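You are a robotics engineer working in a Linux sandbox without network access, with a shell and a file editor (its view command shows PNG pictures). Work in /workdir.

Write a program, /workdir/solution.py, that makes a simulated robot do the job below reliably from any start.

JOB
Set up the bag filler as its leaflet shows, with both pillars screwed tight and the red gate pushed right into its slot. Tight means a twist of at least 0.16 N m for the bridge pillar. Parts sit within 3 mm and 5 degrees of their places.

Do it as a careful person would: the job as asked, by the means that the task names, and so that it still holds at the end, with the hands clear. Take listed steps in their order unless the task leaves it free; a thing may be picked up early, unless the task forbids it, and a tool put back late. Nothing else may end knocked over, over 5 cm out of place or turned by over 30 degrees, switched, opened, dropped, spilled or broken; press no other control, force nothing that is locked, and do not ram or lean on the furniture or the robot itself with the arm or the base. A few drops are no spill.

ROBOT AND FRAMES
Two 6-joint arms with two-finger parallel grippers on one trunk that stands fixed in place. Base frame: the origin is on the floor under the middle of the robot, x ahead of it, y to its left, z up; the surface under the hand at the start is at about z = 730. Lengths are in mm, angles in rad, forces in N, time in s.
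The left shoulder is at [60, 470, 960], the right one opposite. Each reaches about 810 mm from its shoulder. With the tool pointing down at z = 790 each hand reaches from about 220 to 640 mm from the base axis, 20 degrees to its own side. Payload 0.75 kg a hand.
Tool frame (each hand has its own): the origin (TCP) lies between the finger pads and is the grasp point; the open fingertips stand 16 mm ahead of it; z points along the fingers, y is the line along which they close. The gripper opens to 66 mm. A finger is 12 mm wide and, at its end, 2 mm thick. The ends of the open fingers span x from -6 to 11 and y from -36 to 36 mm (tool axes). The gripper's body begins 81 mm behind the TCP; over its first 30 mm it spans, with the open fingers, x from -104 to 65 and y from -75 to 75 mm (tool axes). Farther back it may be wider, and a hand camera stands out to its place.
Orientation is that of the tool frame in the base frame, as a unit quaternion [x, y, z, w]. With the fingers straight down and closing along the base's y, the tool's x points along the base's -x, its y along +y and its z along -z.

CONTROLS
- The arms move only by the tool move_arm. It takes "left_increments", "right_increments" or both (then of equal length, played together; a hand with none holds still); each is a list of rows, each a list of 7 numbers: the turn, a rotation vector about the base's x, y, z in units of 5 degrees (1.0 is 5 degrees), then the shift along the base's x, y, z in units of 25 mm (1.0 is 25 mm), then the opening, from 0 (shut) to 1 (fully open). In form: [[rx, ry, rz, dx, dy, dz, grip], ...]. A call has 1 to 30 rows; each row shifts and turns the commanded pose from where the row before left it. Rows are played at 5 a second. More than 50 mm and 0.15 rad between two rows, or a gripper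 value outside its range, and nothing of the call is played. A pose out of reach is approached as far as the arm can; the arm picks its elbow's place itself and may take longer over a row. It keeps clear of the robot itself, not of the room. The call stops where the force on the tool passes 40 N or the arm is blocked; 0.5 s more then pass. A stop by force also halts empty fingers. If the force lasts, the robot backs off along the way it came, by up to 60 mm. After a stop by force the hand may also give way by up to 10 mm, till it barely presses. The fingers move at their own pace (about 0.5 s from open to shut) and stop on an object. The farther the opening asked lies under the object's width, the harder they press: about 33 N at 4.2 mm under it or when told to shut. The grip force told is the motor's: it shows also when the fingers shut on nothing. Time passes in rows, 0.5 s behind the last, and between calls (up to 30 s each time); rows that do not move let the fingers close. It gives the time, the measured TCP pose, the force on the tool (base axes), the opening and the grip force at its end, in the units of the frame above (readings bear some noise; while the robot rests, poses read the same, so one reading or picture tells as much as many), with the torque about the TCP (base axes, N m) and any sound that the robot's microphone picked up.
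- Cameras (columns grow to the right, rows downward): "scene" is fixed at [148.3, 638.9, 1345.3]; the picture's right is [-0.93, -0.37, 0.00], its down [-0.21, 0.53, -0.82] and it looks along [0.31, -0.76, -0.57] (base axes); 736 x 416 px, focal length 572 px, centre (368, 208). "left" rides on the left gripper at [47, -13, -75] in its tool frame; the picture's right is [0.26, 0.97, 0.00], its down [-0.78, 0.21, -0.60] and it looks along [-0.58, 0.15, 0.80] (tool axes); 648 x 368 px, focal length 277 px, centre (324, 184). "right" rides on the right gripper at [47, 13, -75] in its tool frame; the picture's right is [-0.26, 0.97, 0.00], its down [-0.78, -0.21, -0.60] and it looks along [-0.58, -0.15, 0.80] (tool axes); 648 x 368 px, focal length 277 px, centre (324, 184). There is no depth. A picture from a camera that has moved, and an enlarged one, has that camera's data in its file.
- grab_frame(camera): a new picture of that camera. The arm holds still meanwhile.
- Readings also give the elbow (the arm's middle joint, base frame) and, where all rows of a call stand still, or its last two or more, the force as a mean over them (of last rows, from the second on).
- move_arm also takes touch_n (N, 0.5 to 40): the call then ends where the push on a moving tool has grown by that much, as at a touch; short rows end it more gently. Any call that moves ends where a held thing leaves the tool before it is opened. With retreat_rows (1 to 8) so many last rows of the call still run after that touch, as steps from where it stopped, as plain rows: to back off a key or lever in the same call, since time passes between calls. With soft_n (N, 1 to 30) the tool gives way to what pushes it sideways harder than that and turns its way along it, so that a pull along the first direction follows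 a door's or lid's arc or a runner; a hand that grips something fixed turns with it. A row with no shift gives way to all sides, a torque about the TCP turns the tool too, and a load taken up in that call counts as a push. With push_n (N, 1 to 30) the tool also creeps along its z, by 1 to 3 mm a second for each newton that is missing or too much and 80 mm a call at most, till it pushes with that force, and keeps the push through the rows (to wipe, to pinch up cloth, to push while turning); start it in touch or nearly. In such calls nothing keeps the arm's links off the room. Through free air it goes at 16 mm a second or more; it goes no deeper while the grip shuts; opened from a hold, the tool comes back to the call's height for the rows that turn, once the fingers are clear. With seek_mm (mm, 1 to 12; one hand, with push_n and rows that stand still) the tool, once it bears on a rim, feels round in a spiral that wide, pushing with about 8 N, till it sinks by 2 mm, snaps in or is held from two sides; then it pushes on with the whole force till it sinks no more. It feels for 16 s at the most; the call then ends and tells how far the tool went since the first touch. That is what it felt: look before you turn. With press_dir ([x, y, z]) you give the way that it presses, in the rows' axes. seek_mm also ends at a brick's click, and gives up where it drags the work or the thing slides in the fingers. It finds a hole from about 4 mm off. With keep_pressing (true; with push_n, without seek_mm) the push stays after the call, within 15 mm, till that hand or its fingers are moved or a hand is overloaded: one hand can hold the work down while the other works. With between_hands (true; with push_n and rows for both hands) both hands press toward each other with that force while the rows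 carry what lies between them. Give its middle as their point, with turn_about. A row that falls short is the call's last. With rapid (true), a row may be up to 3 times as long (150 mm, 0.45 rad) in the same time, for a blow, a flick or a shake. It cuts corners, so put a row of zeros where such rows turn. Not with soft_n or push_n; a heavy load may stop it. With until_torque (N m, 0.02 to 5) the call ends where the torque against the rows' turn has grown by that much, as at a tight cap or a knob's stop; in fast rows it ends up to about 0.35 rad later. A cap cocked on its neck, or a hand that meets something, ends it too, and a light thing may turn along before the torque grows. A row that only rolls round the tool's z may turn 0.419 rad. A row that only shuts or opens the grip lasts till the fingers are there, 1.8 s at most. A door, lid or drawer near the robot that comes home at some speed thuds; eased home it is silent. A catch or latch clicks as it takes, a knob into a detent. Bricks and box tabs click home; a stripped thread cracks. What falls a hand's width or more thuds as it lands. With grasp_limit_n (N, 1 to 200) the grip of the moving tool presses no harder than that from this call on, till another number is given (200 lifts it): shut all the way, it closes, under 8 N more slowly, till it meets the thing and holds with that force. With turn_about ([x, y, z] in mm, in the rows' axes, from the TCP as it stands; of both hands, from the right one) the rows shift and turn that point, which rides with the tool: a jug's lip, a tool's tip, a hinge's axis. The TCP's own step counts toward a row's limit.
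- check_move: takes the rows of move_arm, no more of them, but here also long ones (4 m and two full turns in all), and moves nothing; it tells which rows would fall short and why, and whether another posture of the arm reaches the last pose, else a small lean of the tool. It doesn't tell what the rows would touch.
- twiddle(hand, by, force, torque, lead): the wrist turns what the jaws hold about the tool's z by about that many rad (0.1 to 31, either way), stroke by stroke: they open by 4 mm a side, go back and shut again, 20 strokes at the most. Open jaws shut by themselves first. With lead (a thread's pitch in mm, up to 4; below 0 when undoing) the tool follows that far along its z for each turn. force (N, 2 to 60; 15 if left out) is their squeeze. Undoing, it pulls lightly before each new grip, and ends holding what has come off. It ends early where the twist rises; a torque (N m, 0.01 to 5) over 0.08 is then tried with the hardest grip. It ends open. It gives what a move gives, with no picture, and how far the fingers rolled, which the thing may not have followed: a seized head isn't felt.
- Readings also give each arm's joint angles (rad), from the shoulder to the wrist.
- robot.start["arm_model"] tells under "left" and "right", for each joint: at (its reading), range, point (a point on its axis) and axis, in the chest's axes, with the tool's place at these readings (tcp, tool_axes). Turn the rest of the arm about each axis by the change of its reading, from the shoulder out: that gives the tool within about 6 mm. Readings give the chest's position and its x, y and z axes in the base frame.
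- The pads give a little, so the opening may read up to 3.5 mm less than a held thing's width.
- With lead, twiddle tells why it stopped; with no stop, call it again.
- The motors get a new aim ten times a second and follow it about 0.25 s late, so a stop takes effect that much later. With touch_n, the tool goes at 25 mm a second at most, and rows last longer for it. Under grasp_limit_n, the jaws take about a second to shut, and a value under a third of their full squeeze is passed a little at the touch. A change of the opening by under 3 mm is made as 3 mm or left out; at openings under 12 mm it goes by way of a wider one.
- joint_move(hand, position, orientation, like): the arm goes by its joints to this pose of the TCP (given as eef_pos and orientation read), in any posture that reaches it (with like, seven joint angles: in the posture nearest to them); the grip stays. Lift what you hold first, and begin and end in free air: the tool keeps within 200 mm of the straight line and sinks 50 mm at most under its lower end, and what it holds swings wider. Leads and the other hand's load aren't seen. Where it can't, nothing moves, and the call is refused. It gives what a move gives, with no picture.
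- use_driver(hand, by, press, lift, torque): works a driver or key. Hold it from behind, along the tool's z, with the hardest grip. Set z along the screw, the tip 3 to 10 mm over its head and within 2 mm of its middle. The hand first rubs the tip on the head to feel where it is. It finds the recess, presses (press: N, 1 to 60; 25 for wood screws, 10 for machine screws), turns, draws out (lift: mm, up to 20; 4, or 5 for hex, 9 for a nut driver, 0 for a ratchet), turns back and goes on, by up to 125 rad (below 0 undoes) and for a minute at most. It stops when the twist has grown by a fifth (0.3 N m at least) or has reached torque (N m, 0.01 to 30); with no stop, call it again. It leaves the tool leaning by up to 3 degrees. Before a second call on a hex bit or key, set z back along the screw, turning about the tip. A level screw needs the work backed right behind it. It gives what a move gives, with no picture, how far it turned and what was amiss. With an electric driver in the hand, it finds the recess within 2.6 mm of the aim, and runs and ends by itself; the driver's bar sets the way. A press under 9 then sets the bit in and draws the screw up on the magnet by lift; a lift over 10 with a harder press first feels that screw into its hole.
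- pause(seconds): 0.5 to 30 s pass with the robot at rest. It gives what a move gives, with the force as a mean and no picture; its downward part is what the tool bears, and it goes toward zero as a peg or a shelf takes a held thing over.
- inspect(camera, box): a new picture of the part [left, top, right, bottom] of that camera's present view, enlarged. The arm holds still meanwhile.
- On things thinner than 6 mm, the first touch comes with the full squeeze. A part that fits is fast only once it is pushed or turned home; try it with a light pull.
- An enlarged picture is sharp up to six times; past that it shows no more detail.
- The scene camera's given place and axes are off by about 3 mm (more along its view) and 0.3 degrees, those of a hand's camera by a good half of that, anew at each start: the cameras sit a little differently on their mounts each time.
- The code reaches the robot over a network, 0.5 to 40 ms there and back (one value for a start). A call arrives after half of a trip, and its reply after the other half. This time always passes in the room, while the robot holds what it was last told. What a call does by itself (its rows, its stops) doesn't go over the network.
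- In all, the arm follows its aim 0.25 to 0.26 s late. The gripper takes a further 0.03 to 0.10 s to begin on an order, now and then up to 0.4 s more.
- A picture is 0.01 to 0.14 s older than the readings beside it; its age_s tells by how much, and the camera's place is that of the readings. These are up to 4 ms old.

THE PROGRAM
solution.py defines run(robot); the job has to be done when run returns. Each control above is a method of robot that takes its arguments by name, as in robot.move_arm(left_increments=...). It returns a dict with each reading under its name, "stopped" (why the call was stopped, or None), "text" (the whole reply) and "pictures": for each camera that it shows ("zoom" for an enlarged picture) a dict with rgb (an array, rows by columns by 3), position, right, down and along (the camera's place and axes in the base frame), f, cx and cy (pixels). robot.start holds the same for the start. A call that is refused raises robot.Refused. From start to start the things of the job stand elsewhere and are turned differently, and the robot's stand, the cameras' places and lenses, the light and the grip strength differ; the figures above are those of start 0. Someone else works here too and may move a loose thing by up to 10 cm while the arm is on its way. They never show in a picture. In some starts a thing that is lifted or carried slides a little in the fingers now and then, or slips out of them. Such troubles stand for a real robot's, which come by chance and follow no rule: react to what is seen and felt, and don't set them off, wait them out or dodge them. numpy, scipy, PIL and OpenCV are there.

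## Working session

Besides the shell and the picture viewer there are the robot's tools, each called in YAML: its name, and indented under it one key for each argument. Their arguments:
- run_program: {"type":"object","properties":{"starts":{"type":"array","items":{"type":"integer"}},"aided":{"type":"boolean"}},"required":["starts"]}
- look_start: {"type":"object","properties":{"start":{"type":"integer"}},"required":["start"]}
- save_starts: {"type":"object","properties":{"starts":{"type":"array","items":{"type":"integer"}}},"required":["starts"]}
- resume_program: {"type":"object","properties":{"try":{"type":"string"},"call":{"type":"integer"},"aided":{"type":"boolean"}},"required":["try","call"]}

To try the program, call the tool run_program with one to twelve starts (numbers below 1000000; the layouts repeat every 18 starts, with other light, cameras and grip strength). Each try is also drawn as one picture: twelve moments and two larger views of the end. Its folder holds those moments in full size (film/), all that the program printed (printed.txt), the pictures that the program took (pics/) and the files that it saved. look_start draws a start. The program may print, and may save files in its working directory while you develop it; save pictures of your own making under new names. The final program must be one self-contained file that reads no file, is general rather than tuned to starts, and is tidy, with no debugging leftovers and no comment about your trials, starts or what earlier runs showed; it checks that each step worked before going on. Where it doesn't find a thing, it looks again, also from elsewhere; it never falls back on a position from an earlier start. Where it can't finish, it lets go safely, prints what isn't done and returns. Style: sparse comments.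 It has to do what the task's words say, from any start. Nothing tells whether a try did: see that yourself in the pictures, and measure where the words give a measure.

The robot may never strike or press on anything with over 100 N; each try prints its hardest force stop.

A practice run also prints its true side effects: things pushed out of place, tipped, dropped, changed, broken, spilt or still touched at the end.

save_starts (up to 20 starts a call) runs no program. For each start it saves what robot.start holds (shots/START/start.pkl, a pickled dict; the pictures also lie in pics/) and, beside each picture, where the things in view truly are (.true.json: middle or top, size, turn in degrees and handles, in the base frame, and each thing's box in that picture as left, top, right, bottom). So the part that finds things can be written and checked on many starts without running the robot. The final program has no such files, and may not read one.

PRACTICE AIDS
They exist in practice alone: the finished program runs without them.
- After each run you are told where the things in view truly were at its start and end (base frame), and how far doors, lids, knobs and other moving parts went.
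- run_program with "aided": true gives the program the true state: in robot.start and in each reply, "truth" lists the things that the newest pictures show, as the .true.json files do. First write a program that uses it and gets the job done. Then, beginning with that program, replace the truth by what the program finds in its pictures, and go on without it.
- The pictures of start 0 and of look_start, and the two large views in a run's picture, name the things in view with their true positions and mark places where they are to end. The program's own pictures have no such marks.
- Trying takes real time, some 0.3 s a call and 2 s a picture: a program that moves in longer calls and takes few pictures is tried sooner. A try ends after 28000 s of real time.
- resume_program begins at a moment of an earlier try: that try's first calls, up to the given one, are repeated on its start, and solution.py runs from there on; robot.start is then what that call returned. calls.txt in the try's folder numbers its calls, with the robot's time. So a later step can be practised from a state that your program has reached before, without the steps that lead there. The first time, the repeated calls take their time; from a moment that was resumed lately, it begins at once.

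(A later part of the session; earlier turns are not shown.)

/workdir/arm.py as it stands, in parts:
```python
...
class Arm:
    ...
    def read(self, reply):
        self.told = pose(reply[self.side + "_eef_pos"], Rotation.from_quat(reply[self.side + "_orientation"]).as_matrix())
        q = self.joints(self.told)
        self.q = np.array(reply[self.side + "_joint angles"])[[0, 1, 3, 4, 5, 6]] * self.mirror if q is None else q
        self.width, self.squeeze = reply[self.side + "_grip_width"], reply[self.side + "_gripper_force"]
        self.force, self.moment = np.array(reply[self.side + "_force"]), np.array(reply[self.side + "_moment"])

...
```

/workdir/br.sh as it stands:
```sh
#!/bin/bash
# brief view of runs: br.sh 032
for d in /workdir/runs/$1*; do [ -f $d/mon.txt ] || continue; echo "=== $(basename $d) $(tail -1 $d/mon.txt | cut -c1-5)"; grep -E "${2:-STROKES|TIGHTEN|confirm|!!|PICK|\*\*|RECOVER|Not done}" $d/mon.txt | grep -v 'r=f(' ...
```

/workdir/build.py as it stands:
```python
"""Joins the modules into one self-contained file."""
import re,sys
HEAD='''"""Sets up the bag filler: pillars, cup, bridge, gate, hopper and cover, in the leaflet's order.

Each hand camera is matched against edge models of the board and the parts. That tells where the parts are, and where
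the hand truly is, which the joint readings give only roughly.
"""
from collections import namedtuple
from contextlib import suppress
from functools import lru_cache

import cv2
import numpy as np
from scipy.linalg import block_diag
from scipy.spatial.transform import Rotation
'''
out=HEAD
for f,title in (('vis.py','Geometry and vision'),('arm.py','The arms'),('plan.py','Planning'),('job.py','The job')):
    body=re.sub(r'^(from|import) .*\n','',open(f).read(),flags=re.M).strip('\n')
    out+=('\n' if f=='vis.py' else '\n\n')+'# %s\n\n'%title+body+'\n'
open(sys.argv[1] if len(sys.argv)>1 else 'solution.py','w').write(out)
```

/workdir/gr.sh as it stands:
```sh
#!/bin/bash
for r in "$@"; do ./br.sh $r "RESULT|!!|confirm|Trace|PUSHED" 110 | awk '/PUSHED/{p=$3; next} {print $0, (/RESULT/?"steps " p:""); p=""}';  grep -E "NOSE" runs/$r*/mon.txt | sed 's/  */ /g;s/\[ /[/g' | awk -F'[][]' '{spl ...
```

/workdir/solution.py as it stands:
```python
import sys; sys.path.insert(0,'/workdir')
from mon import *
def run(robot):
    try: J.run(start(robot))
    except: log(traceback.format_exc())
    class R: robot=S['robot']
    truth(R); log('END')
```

run_program:
  starts: [81,82,83,84,85,86,87,88,89,90,91,92]
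  aided: true

```text
start 81: the program ran to its end; ended at 864 s after 688 calls; force stops 0; side effects: none; picture: runs/067_start81/film.png
truly, at the start (base frame, mm): catch cup middle [370.0, 53.0, 758.0], turned -90.0 degrees; hopper bridge middle [320.0, -100.0, 760.0], turned -90.0 degrees; slide gate middle [356.0, 128.0, 763.0], turned -90.0 degrees; button hopper middle [490.0, -290.0, 782.0], turned -90.0 degrees; hopper cover middle [364.0, -270.0, 754.0], turned 94.0 degrees; bridge pillar middle [500.0, 115.0, 788.0], turned -90.0 degrees; bridge pillar middle [500.0, 55.0, 788.0], turned -90.0 degrees; filler board middle [400.0, -100.0, 744.0], turned -90.0 degrees; filler base middle [460.0, -100.0, 753.0], turned -90.0 degrees; bag filler leaflet middle [687.0, -124.0, 863.0], turned -89.0 degrees
truly, at the end (base frame, mm): catch cup middle [461.0, -98.0, 774.0], turned -130.0 degrees; hopper bridge middle [456.0, -98.0, 840.0], turned -90.0 degrees; slide gate middle [442.0, -98.0, 854.0], turned -89.0 degrees; button hopper middle [460.0, -98.0, 882.0], turned -77.0 degrees; hopper cover middle [460.0, -99.0, 925.0], turned 107.0 degrees; bridge pillar middle [460.0, -31.0, 805.0], turned -94.0 degrees; bridge pillar middle [461.0, -167.0, 805.0], turned 178.0 degrees; filler board middle [401.0, -99.0, 744.0], turned -90.0 degrees; filler base middle [460.0, -99.0, 753.0], turned -90.0 degrees
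The bag filler is set up.

start 82: the program ran to its end; ended at 1075 s after 879 calls; force stops 0; side effects: none; picture: runs/067_start82/film.png
truly, at the start (base frame, mm): catch cup middle [436.0, 97.0, 758.0], turned -54.0 degrees; hopper bridge middle [355.0, -45.0, 758.0], turned 47.0 degrees; slide gate middle [406.0, 178.0, 763.0], turned -90.0 degrees; button hopper middle [540.0, -240.0, 782.0], turned -90.0 degrees; hopper cover middle [357.0, -187.0, 754.0], turned 0.0 degrees; bridge pillar middle [550.0, 165.0, 788.0], turned -90.0 degrees; bridge pillar middle [550.0, 105.0, 788.0], turned -90.0 degrees; filler board middle [450.0, -50.0, 744.0], turned -90.0 degrees; filler base middle [510.0, -50.0, 753.0], turned -90.0 degrees
truly, at the end (base frame, mm): catch cup middle [511.0, -49.0, 774.0], turned -104.0 degrees; hopper bridge middle [507.0, -49.0, 840.0], turned -90.0 degrees; slide gate middle [492.0, -49.0, 854.0], turned -90.0 degrees; button hopper middle [511.0, -49.0, 882.0], turned -88.0 degrees; hopper cover middle [511.0, -48.0, 925.0], turned 52.0 degrees; bridge pillar middle [511.0, -118.0, 805.0], turned -142.0 degrees; bridge pillar middle [512.0, 18.0, 805.0], turned -116.0 degrees
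The bag filler is set up.

start 83: the program ran to its end; ended at 861 s after 676 calls; force stops 0; side effects: none; picture: runs/067_start83/film.png
truly, at the start (base frame, mm): catch cup middle [400.0, 45.0, 758.0], turned -56.0 degrees; hopper bridge middle [320.0, -100.0, 760.0], turned -90.0 degrees; slide gate middle [356.0, 128.0, 763.0], turned -90.0 degrees; button hopper middle [490.0, -290.0, 782.0], turned -90.0 degrees; hopper cover middle [376.0, -280.0, 754.0], turned 176.0 degrees; bridge pillar middle [500.0, 115.0, 788.0], turned -90.0 degrees; bridge pillar middle [500.0, 55.0, 788.0], turned -90.0 degrees; filler board middle [400.0, -100.0, 744.0], turned -90.0 degrees; filler base middle [460.0, -100.0, 753.0], turned -90.0 degrees; bag filler leaflet middle [725.0, -38.0, 863.0], turned -90.0 degrees
truly, at the end (base frame, mm): catch cup middle [460.0, -100.0, 774.0], turned -97.0 degrees; hopper bridge middle [455.0, -100.0, 840.0], turned -90.0 degrees; slide gate middle [441.0, -100.0, 854.0], turned -90.0 degrees; button hopper middle [460.0, -101.0, 882.0], turned -100.0 degrees; hopper cover middle [460.0, -100.0, 925.0], turned 176.0 degrees; bridge pillar middle [460.0, -32.0, 805.0], turned -92.0 degrees; bridge pillar middle [460.0, -168.0, 805.0], turned -53.0 degrees; filler board middle [400.0, -100.0, 744.0], turned -90.0 degrees; filler base middle [460.0, -100.0, 753.0], turned -90.0 degrees
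The bag filler is set up.

start 84: the program ran to its end; ended at 839 s after 635 calls; force stops 0; side effects: none; picture: runs/067_start84/film.png
truly, at the start (base frame, mm): catch cup middle [415.0, 139.0, 758.0], turned 178.0 degrees; hopper bridge middle [309.0, 14.0, 760.0], turned 95.0 degrees; slide gate middle [356.0, 228.0, 763.0], turned -90.0 degrees; button hopper middle [490.0, -190.0, 782.0], turned -90.0 degrees; hopper cover middle [313.0, -189.0, 754.0], turned 116.0 degrees; bridge pillar middle [500.0, 215.0, 788.0], turned -90.0 degrees; bridge pillar middle [500.0, 155.0, 788.0], turned -90.0 degrees; filler board middle [400.0, 0.0, 744.0], turned -90.0 degrees; filler base middle [460.0, 0.0, 753.0], turned -90.0 degrees
truly, at the end (base frame, mm): catch cup middle [461.0, -1.0, 774.0], turned 157.0 degrees; hopper bridge middle [457.0, 0.0, 840.0], turned -90.0 degrees; slide gate middle [443.0, 0.0, 854.0], turned -90.0 degrees; button hopper middle [462.0, -1.0, 882.0], turned -101.0 degrees; hopper cover middle [463.0, -1.0, 925.0], turned 32.0 degrees; bridge pillar middle [462.0, 68.0, 805.0], turned -105.0 degrees; bridge pillar middle [461.0, -68.0, 805.0], turned -49.0 degrees
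The bag filler is set up.

start 85: the program ran to its end; ended at 825 s after 669 calls; force stops 0; side effects: none; picture: runs/067_start85/film.png
truly, at the start (base frame, mm): catch cup middle [370.0, 53.0, 758.0], turned -90.0 degrees; hopper bridge middle [320.0, -100.0, 760.0], turned -90.0 degrees; slide gate middle [355.0, 128.0, 763.0], turned -90.0 degrees; button hopper middle [490.0, -290.0, 782.0], turned -90.0 degrees; hopper cover middle [337.0, -270.0, 754.0], turned 86.0 degrees; bridge pillar middle [500.0, 115.0, 788.0], turned -90.0 degrees; bridge pillar middle [500.0, 55.0, 788.0], turned -90.0 degrees; filler base middle [460.0, -100.0, 753.0], turned -90.0 degrees; filler board middle [400.0, -100.0, 744.0], turned -90.0 degrees; bag filler leaflet middle [708.0, -53.0, 863.0], turned -93.0 degrees
truly, at the end (base frame, mm): catch cup middle [461.0, -98.0, 774.0], turned -129.0 degrees; hopper bridge middle [457.0, -98.0, 840.0], turned -90.0 degrees; slide gate middle [443.0, -98.0, 854.0], turned -90.0 degrees; button hopper middle [461.0, -98.0, 882.0], turned -44.0 degrees; hopper cover middle [461.0, -99.0, 925.0], turned 129.0 degrees; bridge pillar middle [461.0, -30.0, 805.0], turned -97.0 degrees; bridge pillar middle [461.0, -166.0, 805.0], turned -115.0 degrees; filler board middle [401.0, -99.0, 744.0], turned -90.0 degrees; filler base middle [461.0, -98.0, 753.0], turned -90.0 degrees
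The bag filler is set up.

start 86: the program ran to its end; ended at 911 s after 730 calls; force stops 0; side effects: none; picture: runs/067_start86/film.png
truly, at the start (base frame, mm): catch cup middle [484.0, 145.0, 758.0], turned -78.0 degrees; hopper bridge middle [324.0, -16.0, 758.0], turned 99.0 degrees; slide gate middle [406.0, 228.0, 763.0], turned -90.0 degrees; button hopper middle [540.0, -190.0, 782.0], turned -90.0 degrees; hopper cover middle [423.0, -192.0, 754.0], turned 70.0 degrees; bridge pillar middle [550.0, 215.0, 788.0], turned -90.0 degrees; bridge pillar middle [550.0, 155.0, 788.0], turned -90.0 degrees; filler board middle [450.0, 0.0, 744.0], turned -90.0 degrees; filler base middle [510.0, 0.0, 753.0], turned -90.0 degrees
truly, at the end (base frame, mm): catch cup middle [511.0, -2.0, 774.0], turned -86.0 degrees; hopper bridge middle [506.0, -1.0, 840.0], turned -90.0 degrees; slide gate middle [492.0, -2.0, 854.0], turned -90.0 degrees; button hopper middle [511.0, -1.0, 882.0], turned -45.0 degrees; hopper cover middle [511.0, -1.0, 925.0], turned 78.0 degrees; bridge pillar middle [511.0, 67.0, 805.0], turned -108.0 degrees; bridge pillar middle [510.0, -69.0, 805.0], turned -169.0 degrees
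The bag filler is set up.

start 87: the program ran to its end; ended at 907 s after 748 calls; force stops 0; side effects: none; picture: runs/067_start87/film.png
truly, at the start (base frame, mm): catch cup middle [413.0, -93.0, 758.0], turned -105.0 degrees; hopper bridge middle [325.0, -22.0, 758.0], turned 87.0 degrees; slide gate middle [405.0, 128.0, 763.0], turned -90.0 degrees; button hopper middle [540.0, -290.0, 782.0], turned -90.0 degrees; hopper cover middle [333.0, -304.0, 754.0], turned 166.0 degrees; bridge pillar middle [550.0, 115.0, 788.0], turned -90.0 degrees; bridge pillar middle [550.0, 55.0, 788.0], turned -90.0 degrees; filler board middle [450.0, -100.0, 744.0], turned -90.0 degrees; filler base middle [510.0, -100.0, 753.0], turned -90.0 degrees; bag filler leaflet middle [752.0, -209.0, 863.0], turned -88.0 degrees
truly, at the end (base frame, mm): catch cup middle [512.0, -98.0, 774.0], turned -109.0 degrees; hopper bridge middle [507.0, -98.0, 840.0], turned -90.0 degrees; slide gate middle [493.0, -98.0, 854.0], turned -90.0 degrees; button hopper middle [512.0, -99.0, 882.0], turned -42.0 degrees; hopper cover middle [512.0, -98.0, 925.0], turned -133.0 degrees; bridge pillar middle [512.0, -167.0, 805.0], turned -132.0 degrees; bridge pillar middle [511.0, -31.0, 805.0], turned -100.0 degrees; filler board middle [451.0, -99.0, 744.0], turned -90.0 degrees
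The bag filler is set up.

start 88: the program ran to its end; ended at 837 s after 656 calls; force stops 0; side effects: none; picture: runs/067_start88/film.png
truly, at the start (base frame, mm): catch cup middle [420.0, 3.0, 758.0], turned -90.0 degrees; hopper bridge middle [373.0, -129.0, 760.0], turned 62.0 degrees; slide gate middle [406.0, 78.0, 763.0], turned -90.0 degrees; button hopper middle [540.0, -340.0, 782.0], turned -90.0 degrees; hopper cover middle [329.0, -283.0, 754.0], turned 90.0 degrees; bridge pillar middle [550.0, 65.0, 788.0], turned -90.0 degrees; bridge pillar middle [550.0, 5.0, 788.0], turned -90.0 degrees; filler board middle [450.0, -150.0, 744.0], turned -90.0 degrees; filler base middle [510.0, -150.0, 753.0], turned -90.0 degrees; bag filler leaflet middle [739.0, -247.0, 863.0], turned -91.0 degrees
truly, at the end (base frame, mm): catch cup middle [512.0, -148.0, 774.0], turned -104.0 degrees; hopper bridge middle [507.0, -148.0, 840.0], turned -90.0 degrees; slide gate middle [493.0, -148.0, 854.0], turned -91.0 degrees; button hopper middle [512.0, -148.0, 882.0], turned -33.0 degrees; hopper cover middle [513.0, -148.0, 925.0], turned 46.0 degrees; bridge pillar middle [512.0, -81.0, 805.0], turned -123.0 degrees; bridge pillar middle [511.0, -217.0, 805.0], turned -83.0 degrees; filler board middle [451.0, -149.0, 744.0], turned -90.0 degrees; filler base middle [512.0, -149.0, 753.0], turned -90.0 degrees
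The bag filler is set up.

start 89: the program ran to its end; ended at 828 s after 641 calls; force stops 0; side effects: none; picture: runs/067_start89/film.png
truly, at the start (base frame, mm): catch cup middle [370.0, 53.0, 758.0], turned -90.0 degrees; hopper bridge middle [320.0, -100.0, 760.0], turned -90.0 degrees; slide gate middle [356.0, 128.0, 763.0], turned -90.0 degrees; button hopper middle [490.0, -290.0, 782.0], turned -90.0 degrees; hopper cover middle [322.0, -298.0, 754.0], turned 116.0 degrees; bridge pillar middle [500.0, 115.0, 788.0], turned -90.0 degrees; bridge pillar middle [500.0, 55.0, 788.0], turned -90.0 degrees; filler board middle [400.0, -100.0, 744.0], turned -90.0 degrees; filler base middle [460.0, -100.0, 753.0], turned -90.0 degrees
truly, at the end (base frame, mm): catch cup middle [461.0, -99.0, 774.0], turned -111.0 degrees; hopper bridge middle [456.0, -99.0, 840.0], turned -90.0 degrees; slide gate middle [441.0, -99.0, 854.0], turned -90.0 degrees; button hopper middle [461.0, -99.0, 882.0], turned -101.0 degrees; hopper cover middle [461.0, -100.0, 925.0], turned 152.0 degrees; bridge pillar middle [460.0, -32.0, 805.0], turned -91.0 degrees; bridge pillar middle [460.0, -168.0, 805.0], turned -114.0 degrees; filler board middle [400.0, -100.0, 744.0], turned -90.0 degrees; filler base middle [460.0, -100.0, 753.0], turned -90.0 degrees
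The bag filler is set up.

start 90: the program ran to its end; ended at 917 s after 751 calls; force stops 0; side effects: none; picture: runs/067_start90/film.png
truly, at the start (base frame, mm): catch cup middle [342.0, 103.0, 758.0], turned 18.0 degrees; hopper bridge middle [320.0, -50.0, 760.0], turned -90.0 degrees; slide gate middle [355.0, 178.0, 763.0], turned -90.0 degrees; button hopper middle [490.0, -240.0, 782.0], turned -90.0 degrees; hopper cover middle [329.0, -230.0, 754.0], turned -117.0 degrees; bridge pillar middle [500.0, 165.0, 788.0], turned -90.0 degrees; bridge pillar middle [500.0, 105.0, 788.0], turned -90.0 degrees; filler board middle [400.0, -50.0, 744.0], turned -90.0 degrees; filler base middle [460.0, -50.0, 753.0], turned -90.0 degrees; bag filler leaflet middle [686.0, -122.0, 863.0], turned -89.0 degrees
truly, at the end (base frame, mm): catch cup middle [462.0, -49.0, 774.0], turned -34.0 degrees; hopper bridge middle [457.0, -49.0, 840.0], turned -90.0 degrees; slide gate middle [443.0, -49.0, 854.0], turned -90.0 degrees; button hopper middle [462.0, -49.0, 882.0], turned -42.0 degrees; hopper cover middle [462.0, -49.0, 925.0], turned -69.0 degrees; bridge pillar middle [461.0, -118.0, 805.0], turned -115.0 degrees; bridge pillar middle [461.0, 18.0, 805.0], turned -97.0 degrees
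The bag filler is set up.

start 91: the program ran to its end; ended at 942 s after 759 calls; force stops 0; side effects: none; picture: runs/067_start91/film.png
truly, at the start (base frame, mm): catch cup middle [401.0, 70.0, 758.0], turned -46.0 degrees; hopper bridge middle [362.0, -74.0, 759.0], turned -4.0 degrees; slide gate middle [406.0, 178.0, 763.0], turned -90.0 degrees; button hopper middle [540.0, -240.0, 782.0], turned -90.0 degrees; hopper cover middle [358.0, -227.0, 754.0], turned 60.0 degrees; bridge pillar middle [550.0, 165.0, 788.0], turned -90.0 degrees; bridge pillar middle [550.0, 105.0, 788.0], turned -90.0 degrees; filler board middle [450.0, -50.0, 744.0], turned -90.0 degrees; filler base middle [510.0, -50.0, 753.0], turned -90.0 degrees
truly, at the end (base frame, mm): catch cup middle [510.0, -50.0, 774.0], turned -83.0 degrees; hopper bridge middle [506.0, -50.0, 840.0], turned -90.0 degrees; slide gate middle [492.0, -50.0, 854.0], turned -90.0 degrees; button hopper middle [511.0, -49.0, 882.0], turned -58.0 degrees; hopper cover middle [511.0, -49.0, 925.0], turned 120.0 degrees; bridge pillar middle [510.0, -118.0, 805.0], turned -84.0 degrees; bridge pillar middle [510.0, 18.0, 805.0], turned -119.0 degrees
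The bag filler is set up.

start 92: the program ran to its end; ended at 870 s after 696 calls; force stops 0; side effects: none; picture: runs/067_start92/film.png
truly, at the start (base frame, mm): catch cup middle [370.0, 53.0, 758.0], turned -90.0 degrees; hopper bridge middle [297.0, 6.0, 758.0], turned -94.0 degrees; slide gate middle [356.0, 128.0, 763.0], turned -90.0 degrees; button hopper middle [490.0, -290.0, 782.0], turned -90.0 degrees; hopper cover middle [283.0, -206.0, 754.0], turned -161.0 degrees; bridge pillar middle [500.0, 115.0, 788.0], turned -90.0 degrees; bridge pillar middle [500.0, 55.0, 788.0], turned -90.0 degrees; filler board middle [400.0, -100.0, 744.0], turned -90.0 degrees; filler base middle [460.0, -100.0, 753.0], turned -90.0 degrees; bag filler leaflet middle [695.0, -14.0, 863.0], turned -93.0 degrees
truly, at the end (base frame, mm): catch cup middle [460.0, -99.0, 774.0], turned -127.0 degrees; hopper bridge middle [455.0, -99.0, 840.0], turned -91.0 degrees; slide gate middle [441.0, -99.0, 854.0], turned -91.0 degrees; button hopper middle [461.0, -100.0, 882.0], turned -101.0 degrees; hopper cover middle [460.0, -100.0, 925.0], turned -150.0 degrees; bridge pillar middle [461.0, -32.0, 805.0], turned -108.0 degrees; bridge pillar middle [459.0, -168.0, 805.0], turned -132.0 degrees; filler board middle [400.0, -100.0, 744.0], turned -90.0 degrees; filler base middle [460.0, -100.0, 753.0], turned -91.0 degrees
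The bag filler is set up.
```

```bash
cd /workdir; python3 endstat.py 067; ./br.sh 067 '!!|Not done|stopped' 110; grep -h TIGHTEN runs/067*/mon.txt | awk '{print $3}' | sort -n | tr '\n' ' '
```

```text
12
mean [[0.28, 0.42], [0.61, 0.58], [0.44, 0.5], [0.44, 0.33], [0.53, 0.33]]
sd [[0.45, 0.76], [0.36, 0.49], [0.44, 0.65], [0.5, 0.75], [0.64, 0.85]]
max [1.41 1.41 1.41 1.41 2.03]
cover-hopper [0.08 0.  ] 1.0 hopper-bridge [-0.17 -0.25] 1.4142135623730951
=== 067_start81  688 
 513 !! watch Trouble the gate is no longer where it was
=== 067_start82  879 
 629 ** stopped stopped in row 1 (right hand): the held thing left the tool; the commanded pose is now the mea
 629 !! travel Trouble the right arm was stopped: stopped in row 1 (right hand): the held thing left the tool;
=== 067_start83  676 
=== 067_start84  635 
=== 067_start85  669 
 422 ** stopped stopped in row 8 (right hand): the held thing left the tool; the commanded pose is now the mea
 422 !! lift Trouble the right arm was stopped: stopped in row 8 (right hand): the held thing left the tool; t
=== 067_start86  730 
 678 !! watch Trouble the cover is no longer where it was
=== 067_start87  748 
=== 067_start88  656 
 364 !! watch Trouble the cup is no longer where it was
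=== 067_start89  641 
 354 !! watch Trouble the cup is no longer where it was
=== 067_start90  751 
=== 067_start91  759 
 37 ** stopped stopped in row 8 (left hand): the held thing left the tool; the commanded pose is now the measu
 37 !! lift Trouble the left arm was stopped: stopped in row 8 (left hand): the held thing left the tool; the 
=== 067_start92  696 
 402 !! watch Trouble the cup is no longer where it was
0.02 0.06 0.08 0.09 0.09 0.10 0.11 0.11 0.13 0.14 0.22 0.24 0.24 0.26 0.28 0.28 0.28 0.28 0.29 0.29 0.29 0.29 0.29 0.29 0.29 0.29 0.29 0.30 0.30 0.30 0.30 0.30 0.30 0.31 0.31 0.32 0.32 
```

View /workdir/runs/067_start84/film.png

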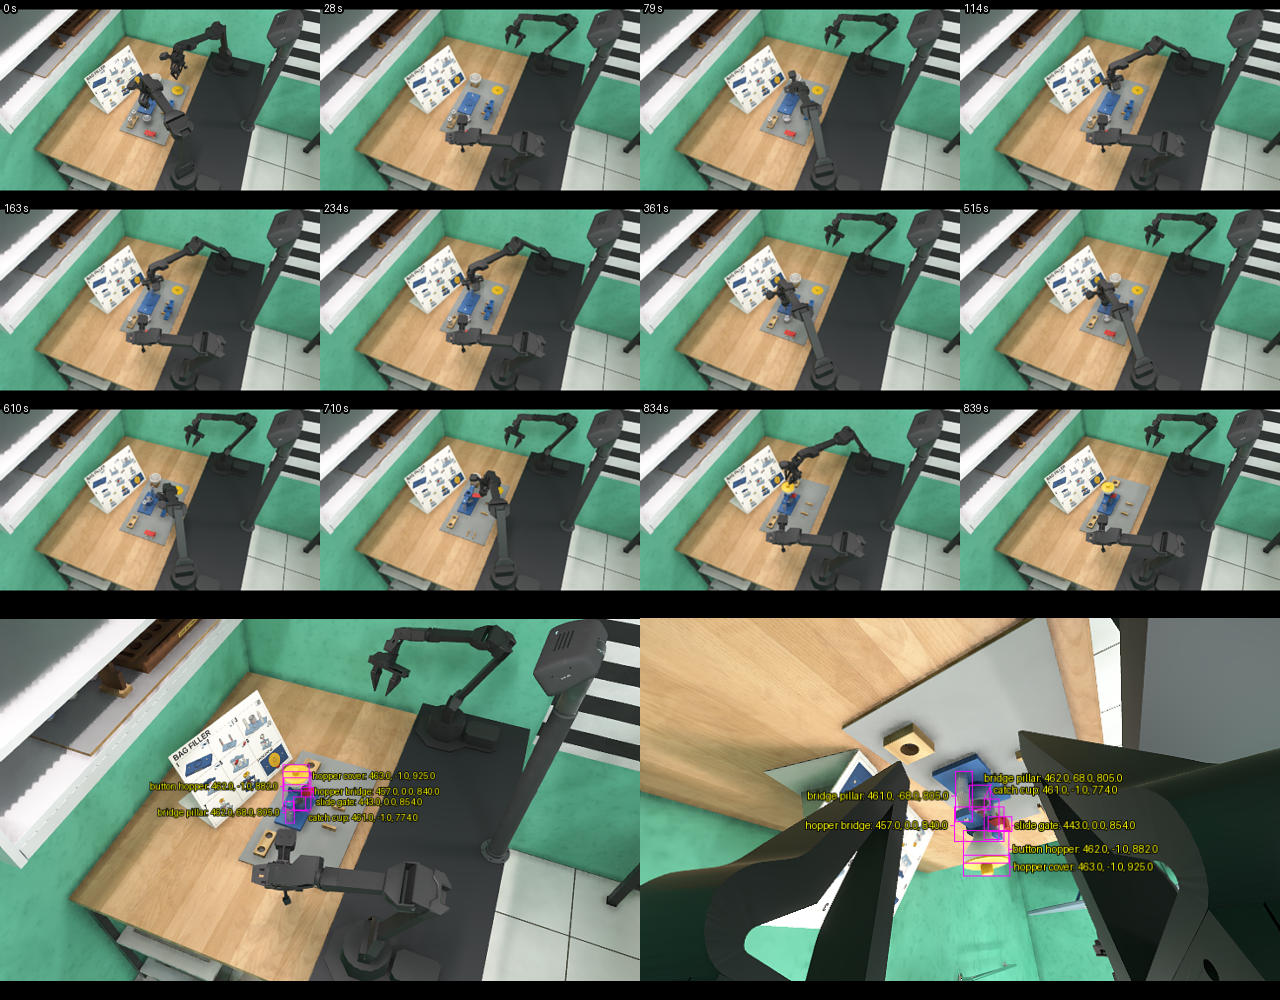

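```bash
cd /workdir && for s in 82 85 91; do echo "== $s"; grep -B3 -A14 '\*\* stopped' runs/067_start$s/mon.txt | sed 's/  */ /g' | cut -c1-330 | grep -v 'look.*cam 0\.[89].* base 0\.[89][0-9]/[0-9]*$'; done
```

```text
== 82
 626 grip 0 45.60 25.70 shift [ 0.42 -0.03 -0.39 0.17 0.04 -0.19]
 628 look 98 r [378.7 -44.5 817. ] surp [-0.21 0.06 -0.04 -0.05 0.03 0.04] base [ 0.03 -0.01 0.01] bridge 0.13/38 bridge 0.15/45 bridge 0.15/45 bridge 0.25/70 bridge 0.38/105 cam 0.75/156 base 0.72/146 hold [0. 0. 0. 0. 0. 0.]
 628 PUT
 629 ** stopped stopped in row 1 (right hand): the held thing left the tool; the commanded pose is now the measured one sound None
 629 !! travel Trouble the right arm was stopped: stopped in row 1 (right hand): the held thing left the tool; the commanded pose is now the measured one
 629 RECOVER False
 630 TRUTH cup [511, -49] y-14 t0 z755 | bridge [376, -52] y2 t0 z741 | gate [407, 178] y0 t0 z751 | hopper [541, -240] y0 t0 z747 | cover [358, -187] y90 t0 z739 | pillar [511, -118] y-52 t0 z755 | pillar [511, 18] y-26 t0 z755 | board [451, -50] y0 t0 z730 | base [511, -50] y0 t0 z739
 632 grip 16.00 16.00 0.10 shift [ 0.75 0.47 0.73 0.09 -0.12 0.04]
 633 SURVEY
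 635 grip 66.00 66.10 0.10 shift [-0.2 0.2 0.2 -0.01 0.11 -0. ]
 636 look 99 r [395.4 -40.2 995. ] surp [-0.5 -0.01 -0.02 0.01 0.13 0.05] base [-0. 0.01 -0.01] cam 0.82/377 base 0.74/164
 640 grip 66.00 65.70 0.10 shift [ 0.51 -0.99 -0.06 -0.15 0.01 0.13]
 641 look 100 l [343.1 17.4 987.2] surp [-0.07 0.02 0. -0.03 0.05 0.1 ] base [-0.05 0.03 -0.03] cam 0.82/346 base 0.77/144
 644 look 101 r [ 341.7 -102.5 988.5] surp [-0.25 0.02 0.11 0.05 0.05 0.02] base [0.03 0. 0.03] cam 0.85/335 base 0.78/145
 644 ** lip flipped
 644 ** lip flipped
 644 ** lip flipped
 644 spot bridge (array([383.12, -44.35, 740.63]), 2) bridge 0.86/485 bridge 0.96/535 bridge 0.42/234 bridge 0.36/203 bridge 0.96/535 bridge 0.96/535 bridge 0.86/485 bridge 0.96/536 bridge 0.23/104 bridge 0.23/106
== 85
 420 watch bridge [327.96 -97.81 741.07] moved [-0.09 -0.19 0.02 -0.02 0.08 -0.01] bridge 0.88/290
 420 settle 0 [ 0.08 -0.12 -0.55 0.03 -0.07 -0.13]
 421 grip 0 45.60 24.10 shift [ 0.13 -0. -0.36 0.02 0.01 -0.13]
 422 ** stopped stopped in row 8 (right hand): the held thing left the tool; the commanded pose is now the measured one sound None
 422 !! lift Trouble the right arm was stopped: stopped in row 8 (right hand): the held thing left the tool; the commanded pose is now the measured one
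 422 RECOVER False
 423 TRUTH cup [461, -98] y-39 t0 z755 | bridge [317, -100] y0 t0 z741 | gate [356, 129] y0 t0 z751 | hopper [491, -289] y0 t0 z747 | cover [338, -269] y176 t0 z739 | pillar [461, -31] y-7 t0 z755 | pillar [461, -167] y-25 t0 z755 | board [401, -99] y0 t0 z730 | base [461, -99] y0 t0 z739
 425 grip 16.00 16.10 0.10 shift [0.1 0.19 0.19 0.08 0.08 0. ]
 426 SURVEY
 428 grip 66.00 65.40 0.10 shift [ 0.61 -0.19 0.63 -0.09 -0.24 0. ]
 429 look 73 r [346.4 -96.3 993.7] surp [-0.08 -0.09 0.04 -0.12 0.04 -0.02] base [ 0.04 -0.06 0.01] cam 0.79/359 base 0.75/162
 431 look 74 r [291.9 -35.2 991.9] surp [-0.08 0.01 0.08 0.02 0.02 0.02] base [-0.07 -0.11 0.01] cam 0.81/328 base 0.74/134
 434 look 75 r [ 289.3 -159.7 984.9] surp [-0.14 -0.26 0.05 -0.07 0.05 0.01] base [-0.01 0.01 0.04] cam 0.82/320 base 0.74/139
 434 ** lip flipped
 434 ** lip flipped
 434 spot bridge (array([324.71, -98.98, 740.85]), 0) bridge 0.97/507 bridge 0.87/455 bridge 0.97/507 bridge 0.29/152 bridge 0.25/131 bridge 0.97/507 bridge 0.87/455 bridge 0.97/507 bridge 0.18/93 bridge 0.25/130
 434 PICK bridge 1 right t6 w46 az89>89 to [464. -97. 821.] cost 0.4
 436 look 76 r [ 324.2 -107.8 893.4] surp [ 0.11 0.06 0.08 -0.01 -0.04 0.03] base [-0.09 -0.01 0.02] cam 0.81/286 base 0.78/186
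== 91
 29 watch pillar [546.23 174.84 738.85] moved [ 0. -0.08 0.25 0. 0. -0. ] pillar 0.95/157
 35 settle 6 [-0.52 0.21 -0.82 0.18 0.29 -0.04]
 36 grip 0 22.80 32.90 shift [-0.27 -0.03 0.06 0.15 0.06 -0.05]
 37 ** stopped stopped in row 8 (left hand): the held thing left the tool; the commanded pose is now the measured one sound None
 37 !! lift Trouble the left arm was stopped: stopped in row 8 (left hand): the held thing left the tool; the commanded pose is now the measured one
 37 RECOVER False
 38 TRUTH cup [401, 70] y44 t0 z739 | bridge [362, -74] y86 t3 z738 | hopper [540, -240] y0 t0 z747 | cover [358, -227] y150 t0 z739 | pillar [571, 157] y3 t31 z743 | pillar [550, 105] y0 t0 z739 | base [510, -50] y0 t0 z739 | board [450, -50] y0 t0 z730
 40 grip 16.00 16.00 0.10 shift [ 1.95 -1.54 3.21 -0.37 -0.73 -0.03]
 41 SURVEY
 44 grip 66.00 66.00 0.10 shift [ 0.08 0.31 0.14 -0.22 0.04 -0.01]
 45 look 11 l [517.7 219.4 987.6] surp [ 0.42 -0.23 -0.05 -0.04 -0.03 0.13] base [-0.18 -0.01 -0.01] cam 0.81/150 base 0.77/87
 47 look 12 l [467.8 126.5 987.8] surp [-0.1 -0.02 0.09 0.01 0. -0.01] base [ 0.2 0.01 -0.01] cam 0.82/218 base 0.75/124
 49 look 13 l [447.2 150.3 989.9] surp [ 0.04 -0.11 -0.05 0.02 -0.01 -0.03] base [ 0.12 -0.06 -0.01] cam 0.84/186 base 0.73/89
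 49 spot pillar None pillar 0.60/138 pillar 0.63/144 pillar 0.47/131 pillar 0.50/138 pillar 0.41/55 pillar 0.41/55 pillar 0.19/36 pillar 0.30/55 pillar 0.38/100 pillar 0.39/101
 51 look 14 l [385.6 219.2 989.4] surp [-0.02 -0.14 0.06 -0.02 -0.03 -0.01] base [0. 0. 0.] cam 0.88/142 base 0.11/2
 56 spot pillar (array([543.66, 175.82, 750.82]), 3) pillar 0.39/143 pillar 0.40/182 pillar 0.26/32 pillar 0.12/10 pillar 0.10/8 pillar 0.25/28 pillar 0.93/181 pillar 0.94/198 pillar 0.83/316 pillar 0.95/389
```

```bash
cd /workdir && cat > so.py <<'E'
import glob,re
n=0;rows=[]
for f in sorted(glob.glob('runs/0[3-9]*/mon.txt')):
    s=open(f).read()
    if 'DROPPED' in s or 'PICK cover' not in s and 'left the' not in s: continue
    n+=1; L=s.split('\n'); part=None
    for i,l in enumerate(L):
        m=re.search(r'PICK (\w+)',l)
        if m: part=m[1]
        if '!!' in l and re.search('left the|slipped|slid',l):
            t=next((x for x in L[i:i+4] if 'TRUTH' in x),'')
            t=' ; '.join(x.strip() for x in t.split('TRUTH')[-1].split('|') if part in x)
            print(f.split('/')[1],part,re.sub(r'.*Trouble ','',l)[:60].replace('the right arm was stopped: ','').replace('the left arm was stopped: ',''),'|',t, 'DONE' if 'confirm cover' in s else 'FAIL')
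print(n)
E
python3 so.py
```

```text
044_start7 pillar the pillar slid in the fingers | pillar [500, 66] y-8 t0 z739 ; pillar [461, -218] y-39 t0 z755 DONE
046_start17 hopper the hopper has left the hand | hopper [461, -98] y-11 t1 z847 DONE
046_start18 pillar the pillar slid in the fingers | pillar [500, 165] y-3 t0 z739 ; pillar [500, 105] y0 t0 z739 DONE
057_start27 bridge stopped in row 6 (right hand): th | bridge [302, -104] y-15 t0 z741 DONE
058_start41 pillar the pillar slid in the fingers | pillar [334, 57] y-18 t0 z739 ; pillar [550, 105] y0 t0 z739 DONE
058_start41 pillar the pillar slid in the fingers | pillar [333, 57] y-16 t0 z739 ; pillar [550, 105] y0 t0 z739 DONE
059_start51 pillar stopped in row 4 (left hand): the  | pillar [560, 89] y21 t41 z744 ; pillar [550, 55] y0 t0 z739 FAIL
062_start63 pillar the pillar slid in the fingers | pillar [500, 116] y9 t0 z739 ; pillar [461, -167] y-89 t0 z755 DONE
062_start68 pillar the pillar slid in the fingers | pillar [550, 215] y0 t0 z739 ; pillar [549, 155] y-9 t0 z739 DONE
063_start74 pillar the pillar slid in the fingers | pillar [500, 115] y0 t0 z739 ; pillar [501, 55] y3 t0 z739 DONE
067_start82 bridge stopped in row 1 (right hand): th | bridge [376, -52] y2 t0 z741 DONE
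067_start85 bridge stopped in row 8 (right hand): th | bridge [317, -100] y0 t0 z741 DONE
067_start91 pillar stopped in row 8 (left hand): the  | pillar [571, 157] y3 t31 z743 ; pillar [550, 105] y0 t0 z739 DONE
106
```

```bash
cd /workdir && python3 build.py && cmp solution.py tmp/built_v3.py && head -20 solution.py && awk 'length>140' solution.py | wc -l && grep -n '#' solution.py | cut -c1-150
```

```text
"""Sets up the bag filler: pillars, cup, bridge, gate, hopper and cover, in the leaflet's order.

Each hand camera is matched against edge models of the board and the parts. That tells where the parts are, and where
the hand truly is, which the joint readings give only roughly.
"""
from collections import namedtuple
from contextlib import suppress
from functools import lru_cache

import cv2
import numpy as np
from scipy.linalg import block_diag
from scipy.spatial.transform import Rotation

# Geometry and vision

EX, EY, EZ = np.eye(3)


def unit(v):
0
15:# Geometry and vision
67:# Each colour is told from its surroundings by one mix of red, green and blue.
298:# One finger as two convex pieces, in tool axes, with y counted outward from its pad.
416:# The lines of a finger's silhouette, in the same terms, with the number of points to take on each.
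442:# The height within each thing at which its footprint is the easiest to spot from above.
444:# The same for a hopper on its side, and how it lies then.
503:# The arms
766:# Planning
957:# The job
961:# Each part's place on the base, how deep it goes into what takes it, and from what height it may be let go.
1032:    # Seeing
1280:    # Carrying
1309:        # The fingers centre the part and turn it square.
1358:            # Pressing down makes the hand slide outward, and a loosely fitting part with it.
1410:    # The leaflet's steps
1441:        # The hand keeps its pitch; the gate pivots in the fingers, which holds the nose down.
1571:            # A light grip slips on a seated pillar instead of dragging the base round.
1611:    # Getting over troubles
```

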